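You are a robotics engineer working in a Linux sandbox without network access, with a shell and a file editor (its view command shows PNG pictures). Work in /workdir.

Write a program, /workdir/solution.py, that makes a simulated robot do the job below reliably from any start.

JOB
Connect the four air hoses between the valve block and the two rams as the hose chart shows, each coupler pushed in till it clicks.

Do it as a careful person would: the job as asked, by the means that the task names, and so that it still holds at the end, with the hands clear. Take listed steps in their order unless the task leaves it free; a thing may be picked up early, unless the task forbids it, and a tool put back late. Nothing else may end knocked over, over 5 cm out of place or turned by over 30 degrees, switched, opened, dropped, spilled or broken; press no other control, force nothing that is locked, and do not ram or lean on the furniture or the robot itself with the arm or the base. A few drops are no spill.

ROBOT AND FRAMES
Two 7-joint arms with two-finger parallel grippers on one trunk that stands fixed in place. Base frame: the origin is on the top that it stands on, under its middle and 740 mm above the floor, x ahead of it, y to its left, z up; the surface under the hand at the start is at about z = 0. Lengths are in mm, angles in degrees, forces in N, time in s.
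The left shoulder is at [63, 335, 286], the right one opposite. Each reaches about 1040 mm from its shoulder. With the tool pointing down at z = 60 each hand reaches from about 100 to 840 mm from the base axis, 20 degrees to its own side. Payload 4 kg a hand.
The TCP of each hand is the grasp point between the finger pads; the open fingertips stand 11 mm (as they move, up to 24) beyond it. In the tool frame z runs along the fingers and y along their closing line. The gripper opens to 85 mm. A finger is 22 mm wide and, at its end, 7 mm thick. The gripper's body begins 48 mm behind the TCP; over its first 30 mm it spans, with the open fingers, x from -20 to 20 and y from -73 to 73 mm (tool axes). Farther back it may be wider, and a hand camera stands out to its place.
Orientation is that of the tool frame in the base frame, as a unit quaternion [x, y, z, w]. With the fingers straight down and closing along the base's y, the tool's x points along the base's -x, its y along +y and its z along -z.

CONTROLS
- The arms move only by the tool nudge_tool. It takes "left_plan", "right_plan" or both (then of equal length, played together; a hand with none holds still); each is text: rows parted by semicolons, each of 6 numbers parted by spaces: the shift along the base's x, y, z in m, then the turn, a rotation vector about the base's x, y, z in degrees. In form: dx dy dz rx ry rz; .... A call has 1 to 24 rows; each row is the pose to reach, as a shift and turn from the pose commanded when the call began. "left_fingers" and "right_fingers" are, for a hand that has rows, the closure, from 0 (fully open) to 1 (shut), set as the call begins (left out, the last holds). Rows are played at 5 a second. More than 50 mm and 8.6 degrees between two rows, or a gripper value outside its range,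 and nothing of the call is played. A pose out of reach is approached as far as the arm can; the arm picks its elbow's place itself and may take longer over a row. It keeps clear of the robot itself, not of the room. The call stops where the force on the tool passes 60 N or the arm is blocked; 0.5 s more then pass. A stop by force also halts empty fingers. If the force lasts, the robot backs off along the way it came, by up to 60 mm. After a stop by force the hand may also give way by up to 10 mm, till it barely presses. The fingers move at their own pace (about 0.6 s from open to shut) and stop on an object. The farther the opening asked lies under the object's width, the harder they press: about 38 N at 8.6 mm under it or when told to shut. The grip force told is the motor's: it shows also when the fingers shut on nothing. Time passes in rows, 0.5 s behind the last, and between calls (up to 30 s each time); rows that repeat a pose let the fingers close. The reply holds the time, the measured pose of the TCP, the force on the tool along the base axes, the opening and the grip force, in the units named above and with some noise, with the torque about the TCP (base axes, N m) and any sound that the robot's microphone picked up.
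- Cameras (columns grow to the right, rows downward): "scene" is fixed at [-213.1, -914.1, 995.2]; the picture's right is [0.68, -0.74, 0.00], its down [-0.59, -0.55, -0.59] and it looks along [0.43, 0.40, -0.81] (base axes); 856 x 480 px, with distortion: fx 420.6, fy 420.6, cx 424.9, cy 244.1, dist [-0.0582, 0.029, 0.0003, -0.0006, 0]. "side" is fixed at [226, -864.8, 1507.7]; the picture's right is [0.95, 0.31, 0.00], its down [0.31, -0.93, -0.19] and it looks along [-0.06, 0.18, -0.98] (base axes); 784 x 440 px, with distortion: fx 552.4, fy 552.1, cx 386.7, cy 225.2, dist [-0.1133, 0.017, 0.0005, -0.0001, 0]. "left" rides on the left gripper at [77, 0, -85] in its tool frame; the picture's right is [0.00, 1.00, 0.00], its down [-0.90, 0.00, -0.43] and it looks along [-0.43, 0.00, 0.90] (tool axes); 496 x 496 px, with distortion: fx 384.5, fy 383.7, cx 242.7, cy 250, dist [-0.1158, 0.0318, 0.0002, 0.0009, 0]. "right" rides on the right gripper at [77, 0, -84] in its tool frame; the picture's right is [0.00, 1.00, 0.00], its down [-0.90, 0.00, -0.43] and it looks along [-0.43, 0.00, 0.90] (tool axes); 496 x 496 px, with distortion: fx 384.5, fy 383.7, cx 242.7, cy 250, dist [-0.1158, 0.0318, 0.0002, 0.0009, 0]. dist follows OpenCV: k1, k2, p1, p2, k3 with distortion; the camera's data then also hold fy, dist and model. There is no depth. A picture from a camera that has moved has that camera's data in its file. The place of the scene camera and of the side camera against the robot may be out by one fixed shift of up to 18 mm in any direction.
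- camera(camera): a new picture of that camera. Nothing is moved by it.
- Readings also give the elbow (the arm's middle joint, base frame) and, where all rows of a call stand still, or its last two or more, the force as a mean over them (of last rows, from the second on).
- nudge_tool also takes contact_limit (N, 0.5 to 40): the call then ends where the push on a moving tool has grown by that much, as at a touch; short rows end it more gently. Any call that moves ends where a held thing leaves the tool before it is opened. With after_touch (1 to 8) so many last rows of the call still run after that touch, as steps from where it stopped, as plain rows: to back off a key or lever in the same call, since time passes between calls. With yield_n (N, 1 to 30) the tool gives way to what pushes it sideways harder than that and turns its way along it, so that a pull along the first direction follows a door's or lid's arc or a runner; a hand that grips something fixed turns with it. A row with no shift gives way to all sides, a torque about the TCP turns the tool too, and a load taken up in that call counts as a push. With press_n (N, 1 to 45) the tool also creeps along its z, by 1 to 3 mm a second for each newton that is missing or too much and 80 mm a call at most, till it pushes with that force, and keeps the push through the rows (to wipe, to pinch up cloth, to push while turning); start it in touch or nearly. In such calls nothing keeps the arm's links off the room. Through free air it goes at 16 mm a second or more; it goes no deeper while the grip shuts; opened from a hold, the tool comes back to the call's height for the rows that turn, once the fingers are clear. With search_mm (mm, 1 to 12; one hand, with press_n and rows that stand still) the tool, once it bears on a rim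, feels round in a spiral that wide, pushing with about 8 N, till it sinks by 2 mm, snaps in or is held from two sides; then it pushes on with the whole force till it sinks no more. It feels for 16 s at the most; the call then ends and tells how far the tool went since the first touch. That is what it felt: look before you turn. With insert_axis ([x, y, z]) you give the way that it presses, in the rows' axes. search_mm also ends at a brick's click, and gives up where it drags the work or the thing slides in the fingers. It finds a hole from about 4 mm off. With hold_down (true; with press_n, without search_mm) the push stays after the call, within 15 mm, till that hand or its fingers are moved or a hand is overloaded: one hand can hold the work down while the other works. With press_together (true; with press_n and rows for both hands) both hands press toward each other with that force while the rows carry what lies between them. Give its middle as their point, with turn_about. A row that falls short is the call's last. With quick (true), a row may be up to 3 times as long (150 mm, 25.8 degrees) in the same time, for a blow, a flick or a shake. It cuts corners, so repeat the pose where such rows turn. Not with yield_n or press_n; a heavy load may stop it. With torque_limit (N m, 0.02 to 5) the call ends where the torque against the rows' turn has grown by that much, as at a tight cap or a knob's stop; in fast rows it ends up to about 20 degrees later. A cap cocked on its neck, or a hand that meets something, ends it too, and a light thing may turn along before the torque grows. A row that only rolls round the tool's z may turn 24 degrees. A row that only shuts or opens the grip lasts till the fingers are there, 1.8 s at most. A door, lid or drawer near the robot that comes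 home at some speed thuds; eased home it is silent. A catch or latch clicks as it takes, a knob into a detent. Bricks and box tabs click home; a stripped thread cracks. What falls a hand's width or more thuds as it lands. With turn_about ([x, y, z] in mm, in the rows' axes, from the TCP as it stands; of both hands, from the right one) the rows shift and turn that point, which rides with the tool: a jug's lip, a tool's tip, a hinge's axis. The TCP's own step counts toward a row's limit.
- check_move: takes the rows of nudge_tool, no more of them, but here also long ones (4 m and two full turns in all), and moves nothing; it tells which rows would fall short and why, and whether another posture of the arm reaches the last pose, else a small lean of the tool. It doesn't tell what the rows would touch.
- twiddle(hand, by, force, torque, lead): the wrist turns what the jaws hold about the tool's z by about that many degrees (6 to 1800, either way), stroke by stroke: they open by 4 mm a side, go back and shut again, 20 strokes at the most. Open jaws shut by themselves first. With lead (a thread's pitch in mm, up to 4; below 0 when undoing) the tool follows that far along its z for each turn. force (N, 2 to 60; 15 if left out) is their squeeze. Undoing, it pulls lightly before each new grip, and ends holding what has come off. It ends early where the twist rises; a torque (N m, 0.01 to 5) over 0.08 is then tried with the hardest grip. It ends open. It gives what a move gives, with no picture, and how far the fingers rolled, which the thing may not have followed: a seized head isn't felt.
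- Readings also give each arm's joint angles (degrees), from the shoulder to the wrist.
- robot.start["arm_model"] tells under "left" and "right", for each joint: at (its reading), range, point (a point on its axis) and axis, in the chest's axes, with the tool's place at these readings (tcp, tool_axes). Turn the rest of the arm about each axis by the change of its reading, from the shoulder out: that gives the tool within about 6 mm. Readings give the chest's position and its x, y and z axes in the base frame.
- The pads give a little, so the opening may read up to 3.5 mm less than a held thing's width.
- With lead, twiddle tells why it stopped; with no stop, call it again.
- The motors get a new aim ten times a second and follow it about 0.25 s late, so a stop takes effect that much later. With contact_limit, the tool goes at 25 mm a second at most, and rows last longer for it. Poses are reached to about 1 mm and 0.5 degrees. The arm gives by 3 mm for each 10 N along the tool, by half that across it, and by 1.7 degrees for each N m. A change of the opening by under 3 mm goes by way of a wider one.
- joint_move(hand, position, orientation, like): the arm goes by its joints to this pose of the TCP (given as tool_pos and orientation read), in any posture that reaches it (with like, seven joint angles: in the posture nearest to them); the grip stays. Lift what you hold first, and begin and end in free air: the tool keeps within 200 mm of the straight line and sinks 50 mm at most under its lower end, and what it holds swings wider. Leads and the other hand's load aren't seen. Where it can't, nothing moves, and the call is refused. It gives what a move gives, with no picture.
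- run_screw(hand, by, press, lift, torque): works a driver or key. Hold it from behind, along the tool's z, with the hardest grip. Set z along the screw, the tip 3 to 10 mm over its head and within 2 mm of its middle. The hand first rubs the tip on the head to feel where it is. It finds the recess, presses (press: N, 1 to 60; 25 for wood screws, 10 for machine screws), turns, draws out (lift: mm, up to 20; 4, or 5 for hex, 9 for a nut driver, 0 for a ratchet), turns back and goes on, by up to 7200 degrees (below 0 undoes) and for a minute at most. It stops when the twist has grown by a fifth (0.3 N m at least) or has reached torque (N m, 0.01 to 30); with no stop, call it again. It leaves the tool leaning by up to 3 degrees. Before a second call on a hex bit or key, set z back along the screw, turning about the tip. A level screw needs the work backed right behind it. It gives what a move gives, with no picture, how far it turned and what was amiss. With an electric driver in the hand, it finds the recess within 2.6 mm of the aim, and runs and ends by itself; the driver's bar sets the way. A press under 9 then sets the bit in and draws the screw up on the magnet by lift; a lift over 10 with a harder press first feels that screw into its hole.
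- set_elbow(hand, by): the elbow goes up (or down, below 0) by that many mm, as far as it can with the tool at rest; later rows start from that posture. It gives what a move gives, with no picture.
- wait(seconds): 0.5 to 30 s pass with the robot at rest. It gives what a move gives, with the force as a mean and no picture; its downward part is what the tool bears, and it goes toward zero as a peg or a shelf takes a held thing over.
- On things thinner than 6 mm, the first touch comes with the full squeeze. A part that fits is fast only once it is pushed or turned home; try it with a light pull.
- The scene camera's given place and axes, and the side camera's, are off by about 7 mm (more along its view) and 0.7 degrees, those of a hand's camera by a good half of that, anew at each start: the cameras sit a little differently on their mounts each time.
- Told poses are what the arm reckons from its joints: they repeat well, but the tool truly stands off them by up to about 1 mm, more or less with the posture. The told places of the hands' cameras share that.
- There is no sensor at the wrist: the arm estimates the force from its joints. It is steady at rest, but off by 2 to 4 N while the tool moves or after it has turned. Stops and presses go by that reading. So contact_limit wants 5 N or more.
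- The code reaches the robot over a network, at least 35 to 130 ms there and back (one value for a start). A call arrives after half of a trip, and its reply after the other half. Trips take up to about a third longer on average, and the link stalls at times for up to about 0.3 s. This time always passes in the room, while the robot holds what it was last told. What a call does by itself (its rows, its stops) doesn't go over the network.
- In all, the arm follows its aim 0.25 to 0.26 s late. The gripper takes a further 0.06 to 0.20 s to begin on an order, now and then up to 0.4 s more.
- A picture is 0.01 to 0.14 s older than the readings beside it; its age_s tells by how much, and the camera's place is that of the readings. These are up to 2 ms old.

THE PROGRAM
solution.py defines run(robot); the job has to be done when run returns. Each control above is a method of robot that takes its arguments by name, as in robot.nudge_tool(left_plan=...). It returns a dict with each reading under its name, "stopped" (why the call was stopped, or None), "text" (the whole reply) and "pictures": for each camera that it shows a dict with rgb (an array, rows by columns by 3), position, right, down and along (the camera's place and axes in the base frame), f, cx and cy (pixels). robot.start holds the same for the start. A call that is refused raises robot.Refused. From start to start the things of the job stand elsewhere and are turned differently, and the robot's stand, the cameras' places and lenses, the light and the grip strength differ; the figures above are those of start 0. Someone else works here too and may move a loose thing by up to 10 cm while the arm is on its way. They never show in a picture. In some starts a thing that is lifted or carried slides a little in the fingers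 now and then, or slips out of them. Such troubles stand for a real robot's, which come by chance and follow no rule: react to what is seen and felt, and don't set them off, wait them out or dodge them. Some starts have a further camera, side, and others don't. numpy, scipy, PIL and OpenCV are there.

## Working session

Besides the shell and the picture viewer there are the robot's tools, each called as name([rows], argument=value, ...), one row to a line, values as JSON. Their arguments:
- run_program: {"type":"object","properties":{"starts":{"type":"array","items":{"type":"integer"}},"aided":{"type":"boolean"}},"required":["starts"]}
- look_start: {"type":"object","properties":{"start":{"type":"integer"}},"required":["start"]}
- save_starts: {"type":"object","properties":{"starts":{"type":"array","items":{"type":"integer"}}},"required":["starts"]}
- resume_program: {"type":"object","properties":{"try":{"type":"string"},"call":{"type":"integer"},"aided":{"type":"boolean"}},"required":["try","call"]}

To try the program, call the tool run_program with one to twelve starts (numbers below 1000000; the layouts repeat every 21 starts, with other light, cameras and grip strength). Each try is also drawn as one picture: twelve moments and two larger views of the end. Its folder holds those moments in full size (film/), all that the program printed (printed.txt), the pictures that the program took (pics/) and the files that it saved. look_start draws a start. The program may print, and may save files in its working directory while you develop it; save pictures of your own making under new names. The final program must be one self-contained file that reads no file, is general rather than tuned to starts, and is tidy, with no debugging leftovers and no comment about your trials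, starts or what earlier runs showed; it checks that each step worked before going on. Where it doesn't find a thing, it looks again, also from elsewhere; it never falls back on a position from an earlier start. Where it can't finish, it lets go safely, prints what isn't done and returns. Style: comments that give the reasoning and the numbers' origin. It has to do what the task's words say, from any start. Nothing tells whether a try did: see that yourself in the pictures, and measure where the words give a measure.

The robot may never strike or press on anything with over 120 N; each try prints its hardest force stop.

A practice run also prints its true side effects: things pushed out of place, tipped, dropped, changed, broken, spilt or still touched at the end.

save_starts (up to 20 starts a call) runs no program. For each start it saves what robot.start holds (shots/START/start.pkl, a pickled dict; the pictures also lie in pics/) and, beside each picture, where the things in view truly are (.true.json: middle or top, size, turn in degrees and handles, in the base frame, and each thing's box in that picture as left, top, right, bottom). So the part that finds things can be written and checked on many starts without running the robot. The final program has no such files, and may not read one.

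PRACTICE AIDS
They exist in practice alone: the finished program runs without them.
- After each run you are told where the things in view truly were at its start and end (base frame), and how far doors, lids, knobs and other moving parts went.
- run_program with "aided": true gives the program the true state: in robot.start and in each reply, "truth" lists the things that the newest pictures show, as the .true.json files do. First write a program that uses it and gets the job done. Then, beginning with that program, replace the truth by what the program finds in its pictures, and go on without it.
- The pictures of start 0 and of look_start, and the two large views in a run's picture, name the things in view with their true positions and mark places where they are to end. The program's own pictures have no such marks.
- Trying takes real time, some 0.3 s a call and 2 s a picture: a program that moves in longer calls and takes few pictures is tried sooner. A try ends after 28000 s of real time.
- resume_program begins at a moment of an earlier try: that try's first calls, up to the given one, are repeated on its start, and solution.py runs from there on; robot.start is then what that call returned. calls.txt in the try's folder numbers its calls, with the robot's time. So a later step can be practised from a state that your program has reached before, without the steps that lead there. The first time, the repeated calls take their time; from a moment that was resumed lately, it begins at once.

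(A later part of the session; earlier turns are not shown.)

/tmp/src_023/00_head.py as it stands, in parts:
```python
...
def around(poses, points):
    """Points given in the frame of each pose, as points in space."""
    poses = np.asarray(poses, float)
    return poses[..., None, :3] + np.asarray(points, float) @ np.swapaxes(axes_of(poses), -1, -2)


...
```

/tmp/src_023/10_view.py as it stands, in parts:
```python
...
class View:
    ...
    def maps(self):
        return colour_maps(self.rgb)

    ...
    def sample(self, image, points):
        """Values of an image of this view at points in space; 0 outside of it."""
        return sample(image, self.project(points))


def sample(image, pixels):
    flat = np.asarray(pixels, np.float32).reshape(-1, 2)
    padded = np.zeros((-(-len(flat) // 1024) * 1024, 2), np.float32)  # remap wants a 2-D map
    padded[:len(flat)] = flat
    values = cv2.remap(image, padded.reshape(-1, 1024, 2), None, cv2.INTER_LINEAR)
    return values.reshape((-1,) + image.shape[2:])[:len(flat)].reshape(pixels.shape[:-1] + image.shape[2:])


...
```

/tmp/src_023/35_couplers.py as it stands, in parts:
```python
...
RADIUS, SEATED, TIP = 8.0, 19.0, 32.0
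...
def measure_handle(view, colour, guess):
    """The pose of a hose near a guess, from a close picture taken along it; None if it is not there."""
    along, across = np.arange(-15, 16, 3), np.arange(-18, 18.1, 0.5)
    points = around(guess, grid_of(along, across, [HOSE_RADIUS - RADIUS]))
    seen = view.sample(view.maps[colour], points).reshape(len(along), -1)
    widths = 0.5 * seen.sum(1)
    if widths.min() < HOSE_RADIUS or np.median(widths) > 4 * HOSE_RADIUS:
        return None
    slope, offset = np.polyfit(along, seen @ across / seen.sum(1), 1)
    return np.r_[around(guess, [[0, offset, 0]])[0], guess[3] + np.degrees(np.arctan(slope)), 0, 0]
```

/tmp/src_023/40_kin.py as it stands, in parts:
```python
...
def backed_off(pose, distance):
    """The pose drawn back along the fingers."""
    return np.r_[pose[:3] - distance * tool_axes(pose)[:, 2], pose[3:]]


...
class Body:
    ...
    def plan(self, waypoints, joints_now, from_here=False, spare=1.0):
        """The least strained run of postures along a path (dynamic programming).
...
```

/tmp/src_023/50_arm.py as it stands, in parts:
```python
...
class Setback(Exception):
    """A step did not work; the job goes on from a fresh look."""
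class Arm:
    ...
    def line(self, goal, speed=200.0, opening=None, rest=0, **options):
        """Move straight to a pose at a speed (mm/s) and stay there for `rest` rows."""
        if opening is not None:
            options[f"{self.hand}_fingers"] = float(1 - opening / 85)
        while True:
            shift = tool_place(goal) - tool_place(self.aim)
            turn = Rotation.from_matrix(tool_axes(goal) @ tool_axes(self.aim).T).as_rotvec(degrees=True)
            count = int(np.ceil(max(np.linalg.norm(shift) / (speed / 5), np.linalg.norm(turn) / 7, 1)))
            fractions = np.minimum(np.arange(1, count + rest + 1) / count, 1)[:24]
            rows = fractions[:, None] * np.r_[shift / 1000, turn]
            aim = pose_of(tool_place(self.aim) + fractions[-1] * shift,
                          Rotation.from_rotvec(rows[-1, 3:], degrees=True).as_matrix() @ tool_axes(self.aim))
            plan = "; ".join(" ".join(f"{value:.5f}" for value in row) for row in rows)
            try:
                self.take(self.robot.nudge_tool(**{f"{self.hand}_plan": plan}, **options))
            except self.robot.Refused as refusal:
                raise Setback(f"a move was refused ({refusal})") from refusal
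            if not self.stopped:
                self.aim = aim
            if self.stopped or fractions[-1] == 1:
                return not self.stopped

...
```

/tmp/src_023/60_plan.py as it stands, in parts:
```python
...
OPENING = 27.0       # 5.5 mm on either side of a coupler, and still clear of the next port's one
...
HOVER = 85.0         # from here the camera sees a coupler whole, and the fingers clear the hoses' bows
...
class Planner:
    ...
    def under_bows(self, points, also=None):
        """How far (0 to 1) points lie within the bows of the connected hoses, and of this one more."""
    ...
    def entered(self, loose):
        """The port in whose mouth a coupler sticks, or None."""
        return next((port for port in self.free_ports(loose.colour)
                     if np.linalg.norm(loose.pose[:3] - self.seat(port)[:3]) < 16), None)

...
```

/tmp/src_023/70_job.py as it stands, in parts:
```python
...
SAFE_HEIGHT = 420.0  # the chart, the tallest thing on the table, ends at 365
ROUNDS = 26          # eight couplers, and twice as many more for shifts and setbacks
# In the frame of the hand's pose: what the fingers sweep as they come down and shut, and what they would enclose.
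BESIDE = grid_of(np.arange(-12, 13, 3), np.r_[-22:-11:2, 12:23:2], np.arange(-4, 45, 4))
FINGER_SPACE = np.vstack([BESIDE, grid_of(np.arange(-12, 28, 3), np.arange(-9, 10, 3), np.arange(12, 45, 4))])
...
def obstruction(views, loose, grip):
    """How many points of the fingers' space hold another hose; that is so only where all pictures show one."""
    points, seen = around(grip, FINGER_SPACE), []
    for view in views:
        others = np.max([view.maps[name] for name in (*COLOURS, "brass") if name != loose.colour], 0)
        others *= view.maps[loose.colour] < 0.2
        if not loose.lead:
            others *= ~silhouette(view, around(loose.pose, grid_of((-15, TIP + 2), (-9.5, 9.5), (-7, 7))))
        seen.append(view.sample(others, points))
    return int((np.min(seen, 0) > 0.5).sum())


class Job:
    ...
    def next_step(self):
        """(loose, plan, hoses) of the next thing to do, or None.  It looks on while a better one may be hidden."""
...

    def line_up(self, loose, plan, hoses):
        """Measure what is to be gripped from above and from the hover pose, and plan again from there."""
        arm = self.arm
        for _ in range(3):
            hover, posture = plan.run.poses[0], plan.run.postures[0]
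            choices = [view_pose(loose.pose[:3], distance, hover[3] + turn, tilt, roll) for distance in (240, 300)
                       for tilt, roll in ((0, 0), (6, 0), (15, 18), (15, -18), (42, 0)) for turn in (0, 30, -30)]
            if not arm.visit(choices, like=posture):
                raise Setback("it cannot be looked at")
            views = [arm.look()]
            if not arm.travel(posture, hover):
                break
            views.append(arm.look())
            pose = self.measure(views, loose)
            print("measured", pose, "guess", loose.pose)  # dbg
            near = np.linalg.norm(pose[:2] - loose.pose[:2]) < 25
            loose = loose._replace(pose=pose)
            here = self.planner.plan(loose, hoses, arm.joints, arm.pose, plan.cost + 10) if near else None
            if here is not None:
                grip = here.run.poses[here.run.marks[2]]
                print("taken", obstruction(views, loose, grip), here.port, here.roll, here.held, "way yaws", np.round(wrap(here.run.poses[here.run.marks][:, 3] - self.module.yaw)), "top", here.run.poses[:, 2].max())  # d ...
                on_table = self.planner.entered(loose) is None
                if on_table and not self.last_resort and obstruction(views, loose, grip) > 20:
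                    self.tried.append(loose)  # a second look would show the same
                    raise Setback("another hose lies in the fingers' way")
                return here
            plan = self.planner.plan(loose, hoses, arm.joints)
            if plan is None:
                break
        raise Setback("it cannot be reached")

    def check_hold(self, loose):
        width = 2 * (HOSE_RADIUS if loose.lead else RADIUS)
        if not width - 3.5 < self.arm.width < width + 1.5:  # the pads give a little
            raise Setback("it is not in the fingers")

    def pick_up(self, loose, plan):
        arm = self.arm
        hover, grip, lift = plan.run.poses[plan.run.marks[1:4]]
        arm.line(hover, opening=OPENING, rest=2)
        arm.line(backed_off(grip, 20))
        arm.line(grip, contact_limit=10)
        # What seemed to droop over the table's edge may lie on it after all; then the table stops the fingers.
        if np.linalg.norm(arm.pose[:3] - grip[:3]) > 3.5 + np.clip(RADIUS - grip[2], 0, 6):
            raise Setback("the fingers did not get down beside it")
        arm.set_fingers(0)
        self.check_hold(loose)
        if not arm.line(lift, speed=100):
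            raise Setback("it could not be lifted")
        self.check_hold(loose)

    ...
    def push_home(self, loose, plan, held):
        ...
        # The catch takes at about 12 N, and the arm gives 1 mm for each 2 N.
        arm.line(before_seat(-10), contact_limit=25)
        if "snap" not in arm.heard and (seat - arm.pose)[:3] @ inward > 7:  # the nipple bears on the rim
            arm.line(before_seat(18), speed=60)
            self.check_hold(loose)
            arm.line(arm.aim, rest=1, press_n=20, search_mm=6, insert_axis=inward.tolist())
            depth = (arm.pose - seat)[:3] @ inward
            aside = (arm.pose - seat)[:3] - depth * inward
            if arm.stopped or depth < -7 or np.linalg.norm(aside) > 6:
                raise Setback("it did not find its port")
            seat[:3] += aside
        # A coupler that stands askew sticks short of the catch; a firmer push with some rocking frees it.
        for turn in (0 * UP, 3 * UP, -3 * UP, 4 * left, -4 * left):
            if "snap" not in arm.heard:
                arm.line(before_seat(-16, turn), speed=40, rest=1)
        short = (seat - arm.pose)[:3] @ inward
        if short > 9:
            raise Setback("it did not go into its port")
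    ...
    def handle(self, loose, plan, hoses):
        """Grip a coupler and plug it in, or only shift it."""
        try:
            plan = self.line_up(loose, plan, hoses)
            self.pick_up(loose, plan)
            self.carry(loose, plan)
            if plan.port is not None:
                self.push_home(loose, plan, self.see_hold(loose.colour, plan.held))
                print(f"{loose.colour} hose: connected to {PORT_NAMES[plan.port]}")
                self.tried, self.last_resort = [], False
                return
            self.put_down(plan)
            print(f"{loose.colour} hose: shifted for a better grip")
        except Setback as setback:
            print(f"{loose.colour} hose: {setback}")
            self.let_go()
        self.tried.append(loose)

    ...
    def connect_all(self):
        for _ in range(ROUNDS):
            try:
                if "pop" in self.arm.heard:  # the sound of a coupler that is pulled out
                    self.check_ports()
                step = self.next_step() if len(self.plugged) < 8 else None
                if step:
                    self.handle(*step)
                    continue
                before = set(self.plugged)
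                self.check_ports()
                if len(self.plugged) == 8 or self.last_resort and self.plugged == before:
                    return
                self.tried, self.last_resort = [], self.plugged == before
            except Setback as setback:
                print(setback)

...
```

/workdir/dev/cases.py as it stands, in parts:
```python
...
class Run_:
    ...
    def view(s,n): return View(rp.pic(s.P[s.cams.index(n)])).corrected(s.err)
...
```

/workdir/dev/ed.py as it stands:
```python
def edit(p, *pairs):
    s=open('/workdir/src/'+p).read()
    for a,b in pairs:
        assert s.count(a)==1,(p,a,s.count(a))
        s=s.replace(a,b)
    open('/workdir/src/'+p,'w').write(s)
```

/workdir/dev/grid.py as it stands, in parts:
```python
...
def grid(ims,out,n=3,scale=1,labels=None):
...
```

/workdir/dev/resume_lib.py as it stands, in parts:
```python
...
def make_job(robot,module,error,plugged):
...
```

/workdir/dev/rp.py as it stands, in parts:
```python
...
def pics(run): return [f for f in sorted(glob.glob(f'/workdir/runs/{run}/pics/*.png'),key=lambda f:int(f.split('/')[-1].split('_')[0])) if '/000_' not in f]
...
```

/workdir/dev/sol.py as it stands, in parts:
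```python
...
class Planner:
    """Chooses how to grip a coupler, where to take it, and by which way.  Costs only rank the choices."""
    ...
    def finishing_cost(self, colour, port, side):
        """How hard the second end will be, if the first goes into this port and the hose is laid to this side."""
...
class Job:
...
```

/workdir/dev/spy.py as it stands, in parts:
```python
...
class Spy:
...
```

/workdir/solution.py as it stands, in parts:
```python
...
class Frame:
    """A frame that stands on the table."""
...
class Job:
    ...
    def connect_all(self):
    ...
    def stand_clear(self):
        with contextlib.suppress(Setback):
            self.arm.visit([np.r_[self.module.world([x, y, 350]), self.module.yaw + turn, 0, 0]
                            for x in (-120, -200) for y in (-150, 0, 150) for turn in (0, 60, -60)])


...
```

View /workdir/view/a.png

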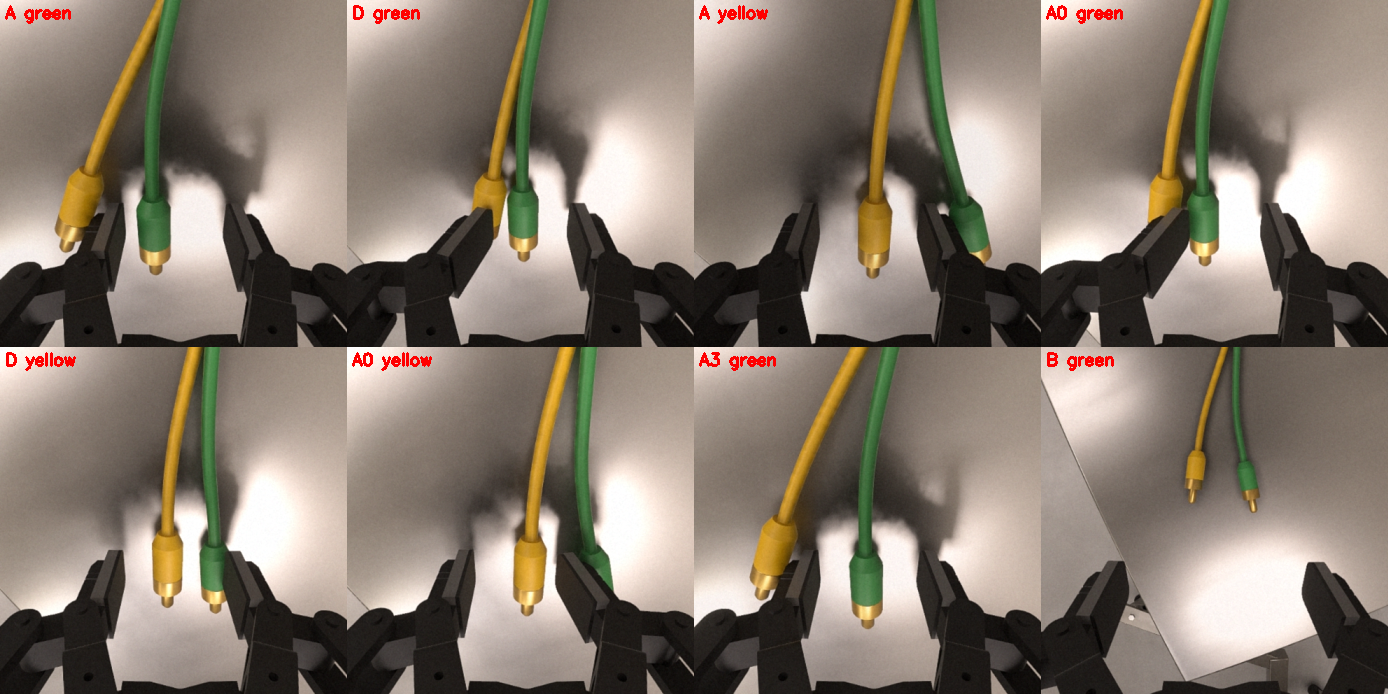

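```bash
cd /workdir; grep -l -i "spiral\|sank\|felt\|first touch\|searched" runs/*/log.txt | head; grep -h -i -B3 -A6 "spiral\|sank\|felt\|first touch\|searched" runs/*/log.txt | sed 's/q=\[.*dq=[0-9]*//; s/real=[^ ]*//' | cut -c1-330 | head -70
```

```text
runs/012_start0/log.txt
runs/013_start6/log.txt
runs/014_start10/log.txt
runs/015_start11/log.txt
runs/015_start3/log.txt
runs/019_start48/log.txt
runs/019_start57/log.txt
  #43 nudge r t=102  p=[ 279.1 -404.5   56.6] F=[-0.9  0.6  3.8] w=15.7   
  #44 nudge r t=104  p=[ 298.  -403.6   54.6] F=[-23.1  -7.5  -0.7] w=15.7   
  #45 nudge r t=105  p=[ 284.7 -404.8   56.9] F=[ 0.7 -1.  -3.6] w=15.7   
  #46 nudge r t=109  p=[ 301.8 -404.4   57.1] F=[-1.2 -0.6 -0.9] w=15.7  stopped in row 2 (right hand): it sank and bears again, or is held from two sides; the commanded pose is now the measured one the right tool went since the first touch: [9.3, 0.0, 0.9] | heard: snap | stopped in row 2 (right hand): it sank and bears again, 
  #47 nudge r t=110  p=[ 300.5 -404.6   55.7] F=[ 9.6  4.4 -5.6] w=15.7   
pull 5.007455942077252 9.600574768405925 heard: snap
  #48 nudge r t=111  p=[ 300.6 -404.4   56. ] F=[-3.  -1.  -3.6] w=15.7   
  #49 nudge r t=112  p=[ 302.1 -404.4   56.9] F=[-0.8 -0.5 -3.8] w=27.5   
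  #50 nudge r t=114  p=[ 303.6 -415.9  126.4] F=[ 0.9 -0.7 -5.1] w=27.5   
blue hose: connected to dose ram B
--
  #126 nudge l t=306  p=[207.  173.1  59.2] F=[1.9 0.1 1. ] w=15.6   
  #127 nudge l t=308  p=[206.3 175.2  61.4] F=[ 2.1 -1.2 -0.2] w=15.6  stopped in row 1 (left hand): the force on the tool changed by as much as was asked; the commanded pose now lies on the row's line, as far along as the tool got stopped in row 1 (left hand): the force on the tool changed by as much as was asked; the commanded
  #128 nudge l t=308  p=[206.9 174.7  59.6] F=[ 3.8 -4.  -1.6] w=15.6   
  #129 nudge l t=315  p=[204.5 180.9  61.9] F=[ 0.2  1.  -1.4] w=0.0  stopped in row 2 (left hand): the held thing left the tool; the commanded pose is now the measured one the left tool went since the first touch: [-2.1, 6.0, 2.3] | stopped in row 2 (left hand): the held thing left the tool; the commanded pose is now the measur
  #130 nudge l t=317  p=[195.9 185.   59.5] F=[ 0.6 -0.2 -1.5] w=0.0   
  #131 nudge l t=318  p=[195.9 185.   59.4] F=[ 0.4 -0.2 -1.5] w=26.9   
  #132 nudge l t=320  p=[216.5 164.6 123.3] F=[-0.7  0.3 -1.3] w=26.9   
green coupler: the coupler is not in the fingers
  #133 nudge l t=321  p=[216.2 164.1 123.5] F=[-0.5 -0.4 -1. ] w=85.2   
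  #134 joint l t=324  p=[268.7 -26.5 418.3] F=[ 1.1  0.8 -1.5] w=85.2   
--
  #192 nudge r t=426  p=[ 276.  -432.8   58.3] F=[ 0.6 -0.6  1.5] w=15.6   
  #193 nudge r t=427  p=[ 298.  -432.    58.8] F=[-17.3  -4.1   5.5] w=15.6   
  #194 nudge r t=428  p=[ 280.8 -432.6   58.6] F=[ 0.8  0.6 -1.2] w=15.6   
  #195 nudge r t=437  p=[ 298.7 -432.2   60.3] F=[-1.  -0.8 -0.4] w=15.6  stopped in row 2 (right hand): it sank and bears again, or is held from two sides; the commanded pose is now the measured one the right tool went since the first touch: [3.6, 0.0, 1.8] | stopped in row 2 (right hand): it sank and bears again, or is held fr
  #196 nudge r t=438  p=[ 296.6 -432.2   58.7] F=[ 7.4  1.2 -5.2] w=15.6   
pull 3.792518043717375 7.402109493060482 
  #197 nudge r t=439  p=[ 296.6 -432.    58.9] F=[-2.4 -0.8 -2.4] w=15.6   
  #198 nudge r t=441  p=[ 296.5 -432.    58.8] F=[ 1.6  0.1 -1.1] w=27.6   
  #199 nudge r t=442  p=[ 301.9 -432.6  128.7] F=[ 0.7 -1.2  0.3] w=27.6   
blue hose: connected to valve 1
--
  #72 nudge r t=230  p=[ 280.9 -648.3   56.2] F=[ 2.3  2.8 -0.2] w=15.6   
  #73 nudge r t=232  p=[ 287.3 -647.9   56.4] F=[-0.9  1.1 -1.3] w=15.6  stopped in row 1 (right hand): the force on the tool changed by as much as was asked; the commanded pose now lies on the row's line, as far along as the tool got stopped in row 1 (right hand): the force on the tool changed by as much as was asked; the comma
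  #74 nudge r t=232  p=[ 285.2 -648.7   56.7] F=[ 1.3  0.8 -1.5] w=15.6   
  #75 nudge r t=238  p=[ 299.8 -646.    55.3] F=[-1.1  0.5 -0.4] w=15.6  stopped in row 2 (right hand): it sank and bears again, or is held from two sides; the commanded pose is now the measured one the right tool went since the first touch: [13.1, 2.3, -1.3] | heard: snap | stopped in row 2 (right hand): it sank and bears again
  #76 nudge r t=239  p=[ 299.6 -646.    54.7] F=[ 4.2 -0.7 -4.5] w=15.6   
pull 2.9717486791859775 4.200073813917769 heard: snap
  #77 nudge r t=240  p=[ 300. -646.   55.] F=[-8.6 -1.2 -0.7] w=15.6   
  #78 nudge r t=241  p=[ 301.2 -647.3   55.6] F=[-2.5 -1.4 -0.5] w=27.4   
  #79 nudge r t=242  p=[ 313.1 -646.1  125. ] F=[ 1.1  0.3 -1.6] w=27.4   
orange hose: connected to nozzle ram A
--
  #66 nudge r t=154  p=[ 280.4 -597.6   57.1] F=[-0.7 -1.3 -0.1] w=15.9   
  #67 nudge r t=156  p=[ 287.5 -597.7   56. ] F=[-0.6 -1.  -2.3] w=15.9  stopped in row 1 (right hand): the force on the tool changed by as much as was asked; the commanded pose now lies on the row's line, as far along as the tool got stopped in row 1 (right hand): the force on the tool changed by as much as was asked; the comma
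  #68 nudge r t=157  p=[ 284.4 -598.4   58.5] F=[-0.6  0.1 -0.9] w=15.9   
  #69 nudge r t=161  p=[ 301.7 -598.8   61.2] F=[-1.  -1.5 -0.6] w=15.9  stopped in row 2 (right hand): it sank and bears again, or is held from two sides; the commanded pose is now the measured one the right tool went since the first touch: [10.6, -0.3, 2.9] | heard: snap | stopped in row 2 (right hand): it sank and bears again
  #70 nudge r t=162  p=[ 299.3 -598.8   59.7] F=[ 4.8 -1.4 -5.7] w=15.9   
pull 2.680255333769212 4.80328442822134 heard: snap
  #71 nudge r t=163  p=[ 299.6 -598.7   60. ] F=[-9.7 -2.2 -1.2] w=15.9   
  #72 nudge r t=164  p=[ 302.8 -598.4   62.1] F=[ 0.3 -1.  -0.6] w=26.7   
  #73 nudge r t=166  p=[ 302.  -598.5  131.1] F=[ 0.4 -0.2 -0.9] w=26.7   
orange hose: connected to nozzle ram A
--
  #580 nudge l t=1195  p=[384.3 355.   58.3] F=[ 2.6  0.2 -3. ] w=15.5   
  #581 nudge l t=1197  p=[377.3 361.6  59.3] F=[ 3.  -3.7  1. ] w=15.5  stopped in row 1 (left hand): the force on the tool changed by as much as was asked; the commanded pose now lies on the row's line, as far along as the tool got stopped in row 1 (left hand): the force on the tool changed by as much as was asked; the commande
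  #582 nudge l t=1198  p=[380.9 358.   57.5] F=[ 0.   0.4 -1. ] w=15.5   
  #583 nudge l t=1206  p=[367.3 371.2  57.5] F=[ 1.2 -0.9  0.3] w=15.5  stopped in row 2 (left hand): it sank and bears again, or is held from two sides; the commanded pose is now the measured one the left tool went since the first touch: [-9.8, 9.9, -0.4] | heard: snap | stopped in row 2 (left hand): it sank and bears again, or
  #584 nudge l t=1208  p=[370.3 368.8  56.3] F=[-10.3  11.2   2. ] w=15.5   
pull 0.2267588711946923 8.639092326378318 15.202708259474727 {'thud', 'snap'}
  #585 nudge l t=1209  p=[368.8 369.8  57.2] F=[ 8.7 -9.6 -5.8] w=15.5   
  #586 nudge l t=1210  p=[369.1 369.2  57.4] F=[ 2.2 -0.7  0.7] w=27.7   
  #587 nudge l t=1211  p=[367.5 371.  127.8] F=[ 2.1 -1.5 -1.4] w=27.7   
green hose: connected to valve 3
--
  #480 nudge l t=1230  p=[319.8 293.3  57.9] F=[ 4.3 -1.1 -2.9] w=16.0   
  #481 nudge l t=1232  p=[313.3 300.2  57.8] F=[-0.9 -2.2 -0.4] w=16.0  stopped in row 1 (left hand): the force on the tool changed by as much as was asked; the commanded pose now lies on the row's line, as far along as the tool got stopped in row 1 (left hand): the force on the tool changed by as much as was asked; the commande
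  #482 nudge l t=1232  p=[316.8 295.4  56.7] F=[ 0.4 -1.7  1.8] w=16.0   
  #483 nudge l t=1250  p=[313.3 301.2  62.9] F=[ 2.3 -9.2 -0.1] w=16.0   the left tool went since the first touch: [0.9, 1.0, 6.1]
```

```bash
cd /workdir; cat > /tmp/e2.py <<'EOF'
import sys
sys.path.insert(0,'dev')
from ed import edit
edit('35_couplers.py',
("""    seen = view.sample(view.maps[colour], points).reshape(len(along), -1)
""",
"""    # Glare on the table pales a yellow hose to the tone of brass.
    seen = view.sample(view.maps["brass" if colour == "yellow" else colour], points).reshape(len(along), -1)
"""))
edit('50_arm.py',
("""            if not self.stopped:
                self.aim = aim
""",
"""            if not self.stopped:
                self.aim = self.pose if "press_n" in options else aim  # a press takes the commanded pose along
"""))
edit('70_job.py',
("""ROUNDS = 26          # eight couplers, and twice as many more for shifts and setbacks
""",
"""ROUNDS = 32          # eight couplers, and three times as many more for shifts and setbacks
PATIENCE = 12        # after so many fruitless tries in a row, the last resort is due
"""),
('''    """How many points of the fingers' space hold another hose; that is so only where all pictures show one."""
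''',
'''    """How many points of the fingers' space hold another hose, on the left and on the right.

    That is so only where all pictures show one.  Up to 20 are the blur of a hose that passes by.
    """
'''),
("""    return int((np.min(seen, 0) > 0.5).sum())
""",
"""    lefts = FINGER_SPACE[np.min(seen, 0) > 0.5, 1]
    return int((lefts >= 0).sum()), int((lefts < 0).sum())
"""),
('''        """Measure what is to be gripped from above and from the hover pose, and plan again from there."""
''',
'''        """Measure what is to be gripped from above and from the hover pose, and plan again from there.

        Gives that plan and the side on which another hose lies close.
        """
'''),
("""                on_table = self.planner.entered(loose) is None
                if on_table and not self.last_resort and obstruction(views, loose, grip) > 20:
                    self.tried.append(loose)  # a second look would show the same
                    raise Setback("another hose lies in the fingers' way")
                return here
""",
"""                return here, self.crowded_side(views, loose, grip)
"""),
("""    def line_up(self, loose, plan, hoses):
""",
'''    def crowded_side(self, views, loose, grip):
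        """The side (1 is left, 0 neither) on which a finger has to make room for itself."""
        left, right = obstruction(views, loose, grip)
        if left + right <= 20 or self.planner.entered(loose) is not None:
            return 0
        # A hose that lies across cannot be pushed aside, a bow should not be, and two thin hoses have no crevice.
        if not self.last_resort and (min(left, right) > 20 or self.planner.under_bows(grip[:3]) > 0.9 or loose.lead):
            self.tried.append(loose)  # a second look would show the same
            raise Setback("another hose lies in the fingers' way")
        return 0 if loose.lead else np.sign(left - right)

    def line_up(self, loose, plan, hoses):
'''),
("""    def pick_up(self, loose, plan):
        arm = self.arm
        hover, grip, lift = plan.run.poses[plan.run.marks[1:4]]
        arm.line(hover, opening=OPENING, rest=2)
        arm.line(backed_off(grip, 20))
""",
'''    def make_room(self, grip, side):
        """Work a finger in between a coupler and its neighbour on one side, and push that away."""
        arm = self.arm
        # With this opening and offset the fingertip, 7 mm thick, is centred over the coupler's edge.
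        wedge = np.r_[around(grip, [[0, -5.5 * side, 0]])[0], grip[3:]]
        arm.line(backed_off(wedge, HOVER), opening=2 * RADIUS + 5, rest=2)
        arm.line(backed_off(wedge, 30))
        if not arm.line(wedge, contact_limit=10):
            # Only a finger that has sunk into the crevice takes the neighbour along; from its top it slides off.
            arm.line(backed_off(arm.aim, -5), speed=20, rest=2)
            arm.line(arm.aim, opening=50, rest=5, press_n=10)
            arm.line(backed_off(arm.aim, 6), rest=1)
            arm.aim = arm.pose  # free of the press, the hand is where it is commanded to be

    def pick_up(self, loose, plan, side):
        arm = self.arm
        hover, grip, lift = plan.run.poses[plan.run.marks[1:4]]
        if side:
            self.make_room(grip, side)
        else:
            arm.line(hover, opening=OPENING, rest=2)
            arm.line(backed_off(grip, 20))
'''),
("""            if arm.stopped or depth < -7 or np.linalg.norm(aside) > 6:
""",
"""            self.check_hold(loose)
            if not arm.stopped or depth < -7 or np.linalg.norm(aside) > 6:  # the search stops when it has sunk in
"""),
("""            plan = self.line_up(loose, plan, hoses)
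            self.pick_up(loose, plan)
""",
"""            plan, side = self.line_up(loose, plan, hoses)
            self.pick_up(loose, plan, side)
"""),
("""                step = self.next_step() if len(self.plugged) < 8 else None
""",
"""                step = self.next_step() if len(self.plugged) < 8 and len(self.tried) < PATIENCE else None
"""))
EOF
python3 /tmp/e2.py; sh dev/build.sh; awk 'length>120 && !/dbg$/ {print FILENAME": "FNR": "$0}' src/*.py; timeout 300 python3 dev/t28.py | grep -v rel
python3 - <<'EOF'
import sys,glob; sys.path.insert(0,'dev')
import rp
from grid import grid
ims=[];lab=[]
for run,lo,hi in (('022_start114',54,85),('023_start121',52,125)):
    cams=[int(l.split()[0]) for l in open(f'runs/{run}/calls.txt') if 'camera' in l]
    P=rp.pics(run)
    print(run,[c for c in cams if lo<=c<=hi])
    for k,c in enumerate(cams):
        if lo<=c<=hi: ims.append(P[k]); lab.append(f'{run[-3:]} {c}')
grid(ims[:35],'view/a.png',7,0.45,lab)
EOF
```

```text
[ 269.6 -549.5    0. ] -0.0382233796491588 [-2.4  2.1 -7.5  0.1 -0.2  0.5]
127 yellow [  -9.8 -854.6    8.   245.1   -0.     0. ] (67, 0)
127 green [  17.7 -864.2    8.   269.    -0.     0. ] (0, 67)
139 yellow [  -9.8 -854.9    8.   245.4   -0.     0. ] (32, 0)
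139 green [  17.8 -864.3    8.   268.9   -0.     0. ] (0, 55)
258 yellow [ -10.1 -854.1    8.   244.9   -0.     0. ] (58, 0)
258 green [  17.3 -863.6    8.   269.4    0.     0. ] (0, 73)
291 yellow [ 109.8 -912.2    8.   275.5   -0.     0. ] (384, 0)
291 green [ 129.3 -932.4    8.   268.2   -0.     0. ] (0, 199)
327 yellow [ 110.  -912.2    8.   275.9   -0.     0. ] (383, 0)
327 green [ 129.5 -932.3    8.   268.3   -0.     0. ] (0, 172)
395 yellow [ -11.2 -851.4    8.   242.9   -0.     0. ] (486, 0)
395 green [   1.6 -863.4    8.   253.2   -0.     0. ] (0, 449)
413 yellow [ -11.4 -851.6    8.   243.    -0.     0. ] (459, 0)
413 green [   1.6 -863.5    8.   253.4   -0.     0. ] (0, 356)
516 yellow none
516 green none
022_start114 [54, 56, 60, 62, 65, 67, 70, 74, 76]
023_start121 [52, 54, 56, 59, 61, 63, 65, 67, 79, 81, 83, 86, 88, 96, 103, 105, 107, 109, 111, 119]
```

View /workdir/view/a.png

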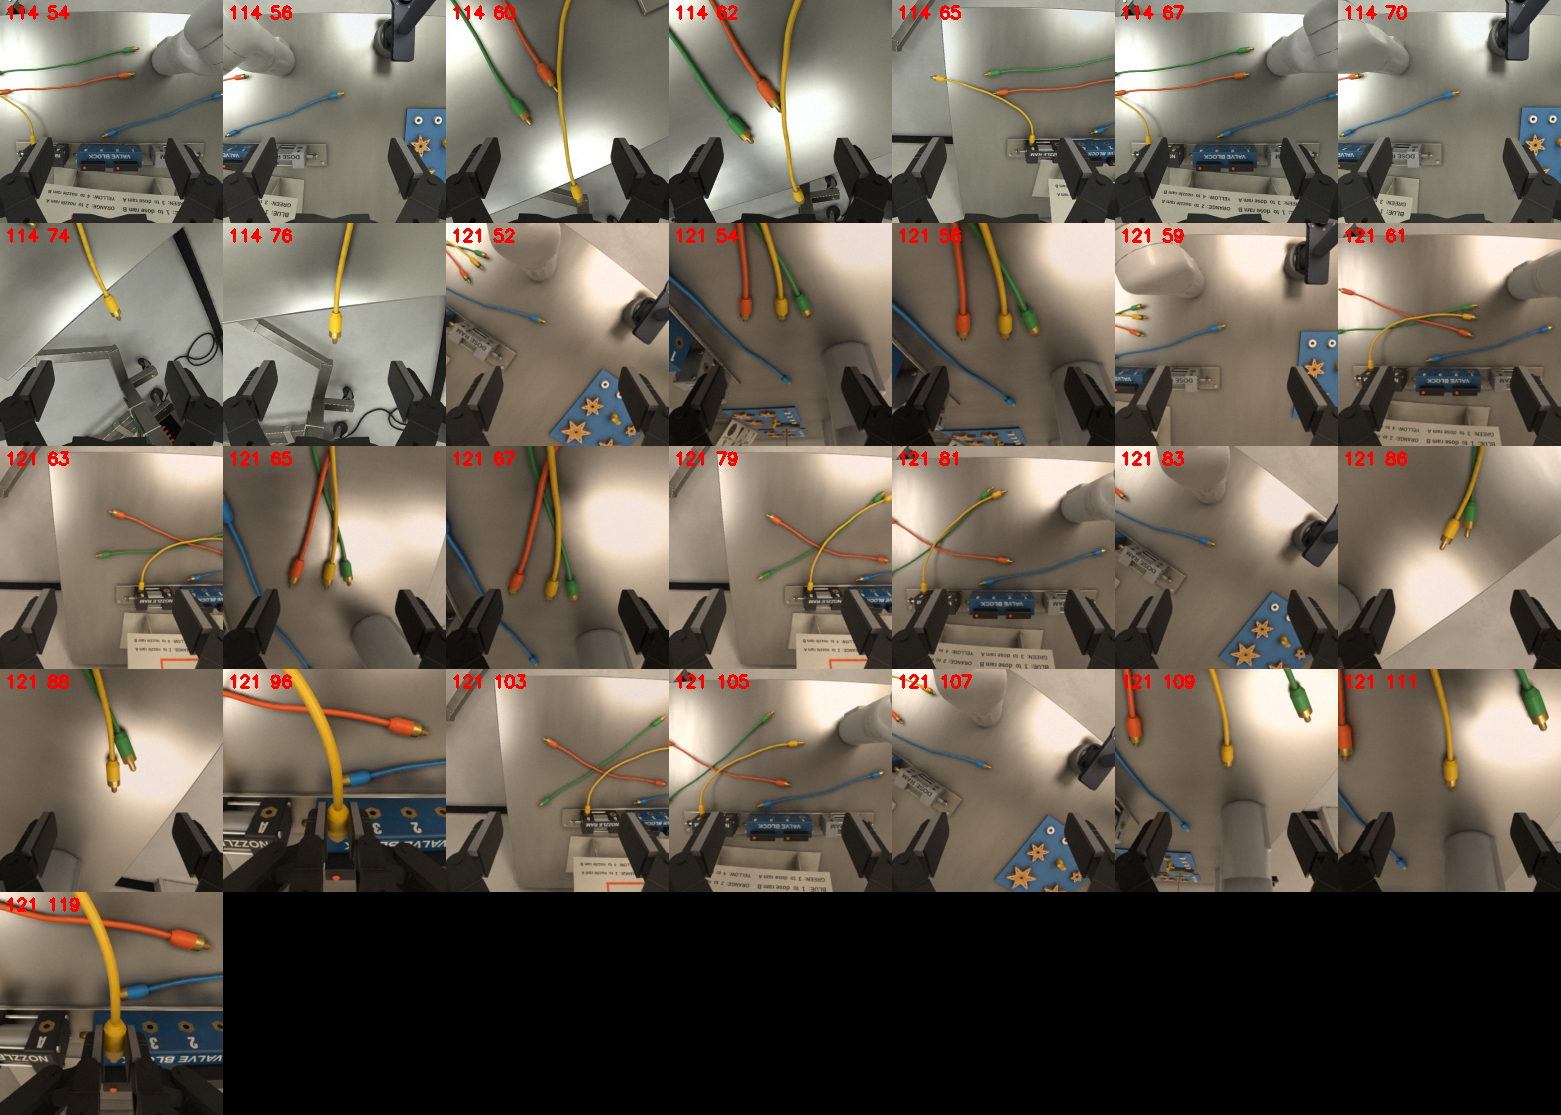

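```bash
cd /workdir; cat > dev/exp3.py <<'EOF'
import sys; sys.path.insert(0,'/workdir/dev')
from resume_lib import *
def run(robot):
    with open('log.txt','w',buffering=1) as o, contextlib.redirect_stdout(o):
        try:
            job=make_job(robot,Frame(269.6,-549.5,-0.04),[-2.4,2.1,-7.5,0.1,-0.2,0.5],{1,2,3,4,5,6})
            sol.ROUNDS=8
            job.connect_all(); job.stand_clear(); print('plugged',job.plugged)
        except Exception: traceback.print_exc(file=o)
    print(''.join(l[:150].rstrip()+'\n' for l in open('log.txt') if not l.startswith('  ')))
EOF
cp dev/exp3.py solution.py
```

```text
(no output)
```

resume_program(try="023_start119", call=395)

```text
start 119: the program ran to its end; ended at 1399 s after 70 calls; force stops 0; side effects: none; picture: runs/026_start119/film.png
truly, at the start (base frame, mm): blue air hose middle [198.0, -239.0, 4.0]; blue coupler middle [240.0, -62.0, 8.0], turned 170.0 degrees; blue coupler middle [119.0, -404.0, 8.0], turned -29.0 degrees; orange air hose middle [256.0, -760.0, 4.0]; orange coupler middle [261.0, -566.0, 8.0], turned -2.0 degrees; orange coupler middle [238.0, -952.0, 8.0], turned 176.0 degrees; green air hose middle [18.0, -660.0, 4.0]; green coupler middle [1.0, -447.0, 8.0], turned 3.0 degrees; green coupler middle [20.0, -873.0, 8.0], turned -178.0 degrees; yellow air hose middle [187.0, -289.0, 7.0]; yellow coupler middle [123.0, -106.0, 8.0], turned 17.0 degrees; yellow coupler middle [243.0, -474.0, 8.0], turned -161.0 degrees; hose chart middle [506.0, -602.0, 183.0], turned -94.0 degrees; star cookie middle [385.0, 75.0, 14.0], turned -60.0 degrees; star cookie middle [275.0, 60.0, 14.0], turned 9.0 degrees; sugar topper middle [265.0, 145.0, 31.0], turned -90.0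 degrees
truly, at the end (base frame, mm): blue air hose middle [162.0, -443.0, 25.0]; blue coupler middle [259.0, -402.0, 40.0], turned 89.0 degrees; blue coupler middle [259.0, -483.0, 40.0], turned 92.0 degrees; orange air hose middle [162.0, -613.0, 28.0]; orange coupler middle [259.0, -527.0, 40.0], turned -88.0 degrees; orange coupler middle [259.0, -698.0, 40.0], turned -91.0 degrees; green air hose middle [181.0, -472.0, 44.0]; green coupler middle [259.0, -573.0, 40.0], turned 91.0 degrees; green coupler middle [259.0, -318.0, 40.0], turned 91.0 degrees; yellow air hose middle [179.0, -665.0, 49.0]; yellow coupler middle [259.0, -617.0, 40.0], turned -92.0 degrees; yellow coupler middle [259.0, -781.0, 40.0], turned -91.0 degrees; hose chart middle [506.0, -602.0, 183.0], turned -94.0 degrees
measured [ -11.5 -851.6    8.   242.9   -0.     0. ] guess [ -11.8 -852.9    8.   242.2    0.     0. ]
taken (510, 0) 7 0 [ 0.  0.  0. -0. -0.  0.] way yaws [-118. -117. -117. -117.  -47.    0.    0.    0.    0.] top 109.99999999999997
held [ 0.  0.  0. -0. -0.  0.] -> [ 1.1  0.1  0.1  0.  -0.4  0. ] 0.06248235219615026
pull -1.3264554908876733 5.506243530270046 {'snap'}
yellow hose: connected to nozzle ram B
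measured [  26.7 -880.5    8.   251.7   -0.     0. ] guess [  26.6 -880.6    8.   252.     0.     0. ]
taken (0, 0) 0 -41 [ 0.  0.  0. -0. -0.  0.] way yaws [-108. -108. -108. -108.  -92.  -43.    0.    0.    0.    0.] top 302.2572781153696
held [ 0.  0.  0. -0. -0.  0.] -> [ 1.   0.2  0.1  0.1 -0.5  0. ] 0.07502868925883305
pull -0.5487931698040113 3.543151347710137 {'snap'}
green hose: connected to dose ram A
plugged {0, 1, 2, 3, 4, 5, 6, 7}
```

View /workdir/runs/026_start119/film.png

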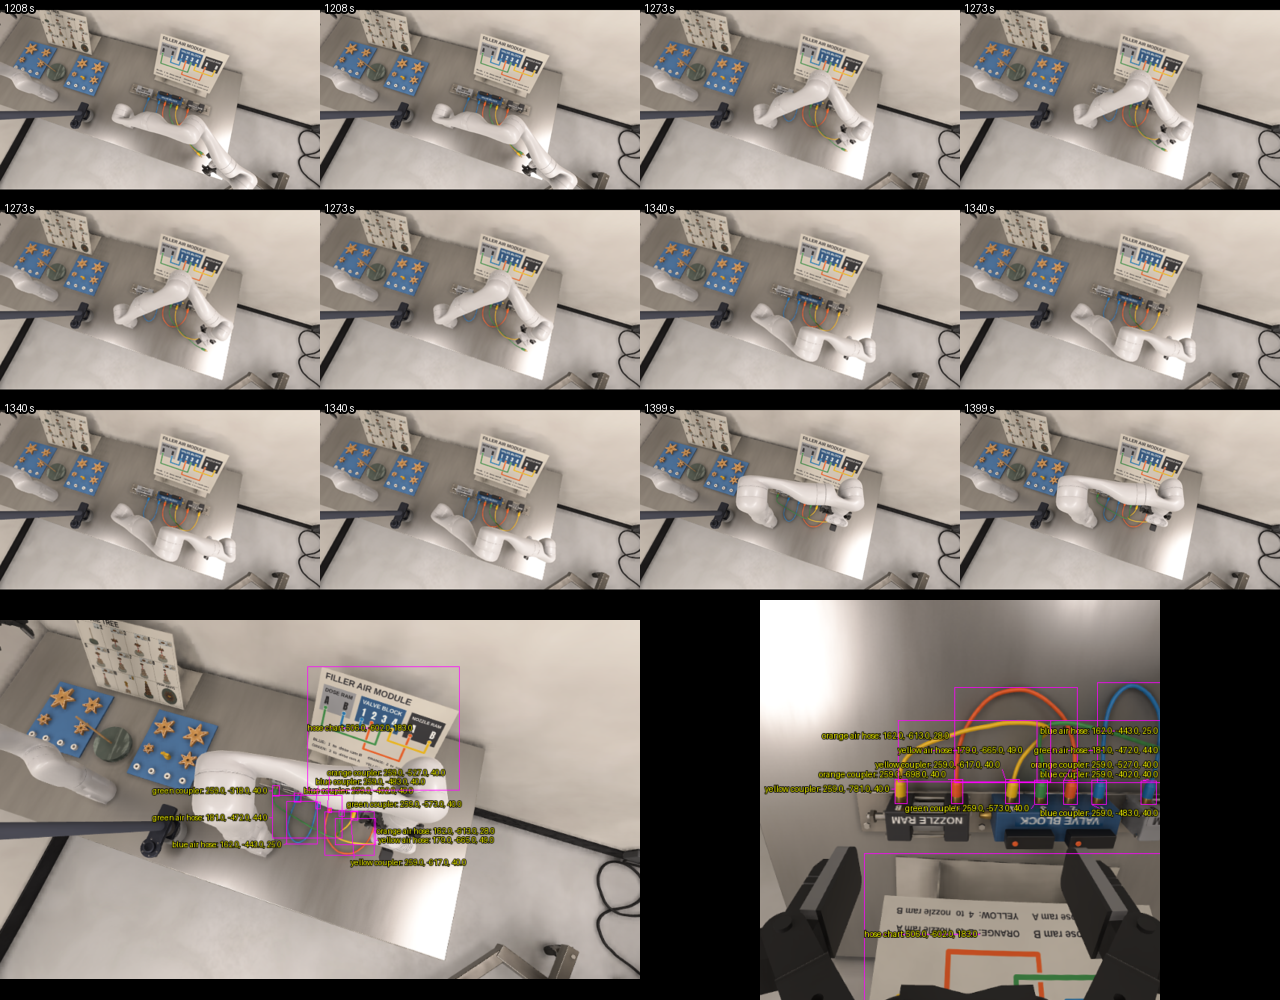

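```bash
cd /workdir; cp /tmp/solution_023.py solution.py; grep -v camera runs/026_start119/log.txt | sed 's/q=\[.*dq=[0-9]*//; s/real=[^ ]*//' | cut -c1-140 | grep -A22 "^taken (510"
```

```text
taken (510, 0) 7 0 [ 0.  0.  0. -0. -0.  0.] way yaws [-118. -117. -117. -117.  -47.    0.    0.    0.    0.] top 109.99999999999997
  #14 nudge r t=1257  p=[ -16.4 -849.3  110.1] F=[ 2.2 -0.5 -2.9] w=21.6   
  #15 nudge r t=1258  p=[ -17.  -849.4   55.5] F=[ 2.6 -0.7 -2.8] w=21.6   
  #16 nudge r t=1260  p=[ -16.9 -849.3   36.6] F=[-1.1  1.2 -0.2] w=21.6  stopped in row 1 (right hand): the force on the tool changed by as
  #17 nudge r t=1262  p=[ -17.  -849.6   32.9] F=[-1.1  0.8  2.6] w=21.3   
  #18 nudge r t=1264  p=[ -16.1 -849.2   21.1] F=[-1.4  0.5 -0.7] w=50.4   
  #19 nudge r t=1265  p=[ -17.  -849.1   27.3] F=[-1.8  0.1 -2. ] w=50.4   
  #20 nudge r t=1266  p=[ -10.9 -851.6   24.4] F=[-0.3 -0.4  1.6] w=50.4   
  #21 nudge r t=1267  p=[ -10.6 -851.6   24.3] F=[ 0.4 -1.   0.5] w=15.7   
  #22 nudge r t=1269  p=[ -11.  -851.1  109.6] F=[-0.4 -1.5 -1.2] w=15.7   
  #23 joint r t=1273  p=[ 109.7 -840.3  114.5] F=[-2.6 -0.5  2.5] w=15.7   
  #24 joint r t=1275  p=[ 216.8 -781.6  117.9] F=[-2.4  0.8  3.2] w=15.7   
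held [ 0.  0.  0. -0. -0.  0.] -> [ 1.1  0.1  0.1  0.  -0.4  0. ] 0.06248235219615026
  #26 nudge r t=1277  p=[ 227.2 -781.5   57.1] F=[-2.2  0.3  3.5] w=15.7   
  #27 nudge r t=1279  p=[ 250.9 -782.1   56.5] F=[-12.7   0.9   2.2] w=15.7   heard: snap
  #28 nudge r t=1280  p=[ 250.6 -782.2   56. ] F=[ 5.6 -0.9 -2.2] w=15.7   
pull -1.3264554908876733 5.506243530270046 {'snap'}
  #29 nudge r t=1281  p=[ 250.9 -782.1   56.4] F=[-10.3   1.2   1.8] w=15.7   
  #30 nudge r t=1283  p=[ 250.3 -781.8   57.3] F=[ 0.3 -0.2 -0.3] w=27.7   
  #31 nudge r t=1284  p=[ 249.6 -781.9  127.6] F=[ 0.1 -0.4  1.2] w=27.7   
yellow hose: connected to nozzle ram B
  #32 nudge r t=1286  p=[ 249.6 -781.9  127.4] F=[-0.5 -1.1  2. ] w=84.8   
  #33 joint r t=1289  p=[  41.4 -879.   418.9] F=[ 0.7  0.7 -0.7] w=84.8   
```

```bash
cd /workdir; cat > dev/stub_fault2.py <<'EOF'
import sys; sys.path.insert(0,'/workdir/dev')
import contextlib, traceback, zlib
import numpy as np
import sol
from spy import Spy
def run(robot):
    rng=np.random.default_rng(zlib.crc32(np.ascontiguousarray(robot.start['pictures']['scene']['rgb']).tobytes()))
    saved=(sol.Planner.layings,sol.Job.push_home,sol.Job.make_room)
    def layings(p,colour,port,hoses):
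        for side,(cost,yaw) in zip((1,-1),saved[0](p,colour,port,hoses)):
            base=p.finishing_cost(colour,port,side)
            yield base+10-(cost-base)/2,yaw
    bad=set(rng.choice(8,2,replace=False).tolist()); n=[0]
    def push_home(job,loose,plan,held):
        n[0]+=1
        if n[0]-1 in bad and job.planner.entered(loose) is None:
            a=rng.uniform(0,2*np.pi); r=rng.uniform(2.8,4.5)
            held=held+np.r_[0,r*np.cos(a),r*np.sin(a),0,0,0]
            print(f'FAULT: aim off {r*np.cos(a):.1f} {r*np.sin(a):.1f}')
        return saved[1](job,loose,plan,held)
    def make_room(job,grip,side):
        print('ROOM',side); saved[2](job,grip,side)
    sol.Planner.layings,sol.Job.push_home,sol.Job.make_room=layings,push_home,make_room
    with open('log.txt', 'w', buffering=1) as f, contextlib.redirect_stdout(f):
        try:
            sol.run(Spy(robot))
        except Exception:
            traceback.print_exc(file=f)
    sol.Planner.layings,sol.Job.push_home,sol.Job.make_room=saved
    print(''.join(l[:70].rstrip()+'\n' for l in open('log.txt') if l.startswith(('FAULT','ROOM','blue','green','orange','yellow','All','Not','Trace')) and 'connected to' not in l)[-700:])
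EOF
cp dev/stub_fault2.py solution.py; python3 -m py_compile solution.py
```

```text
(no output)
```

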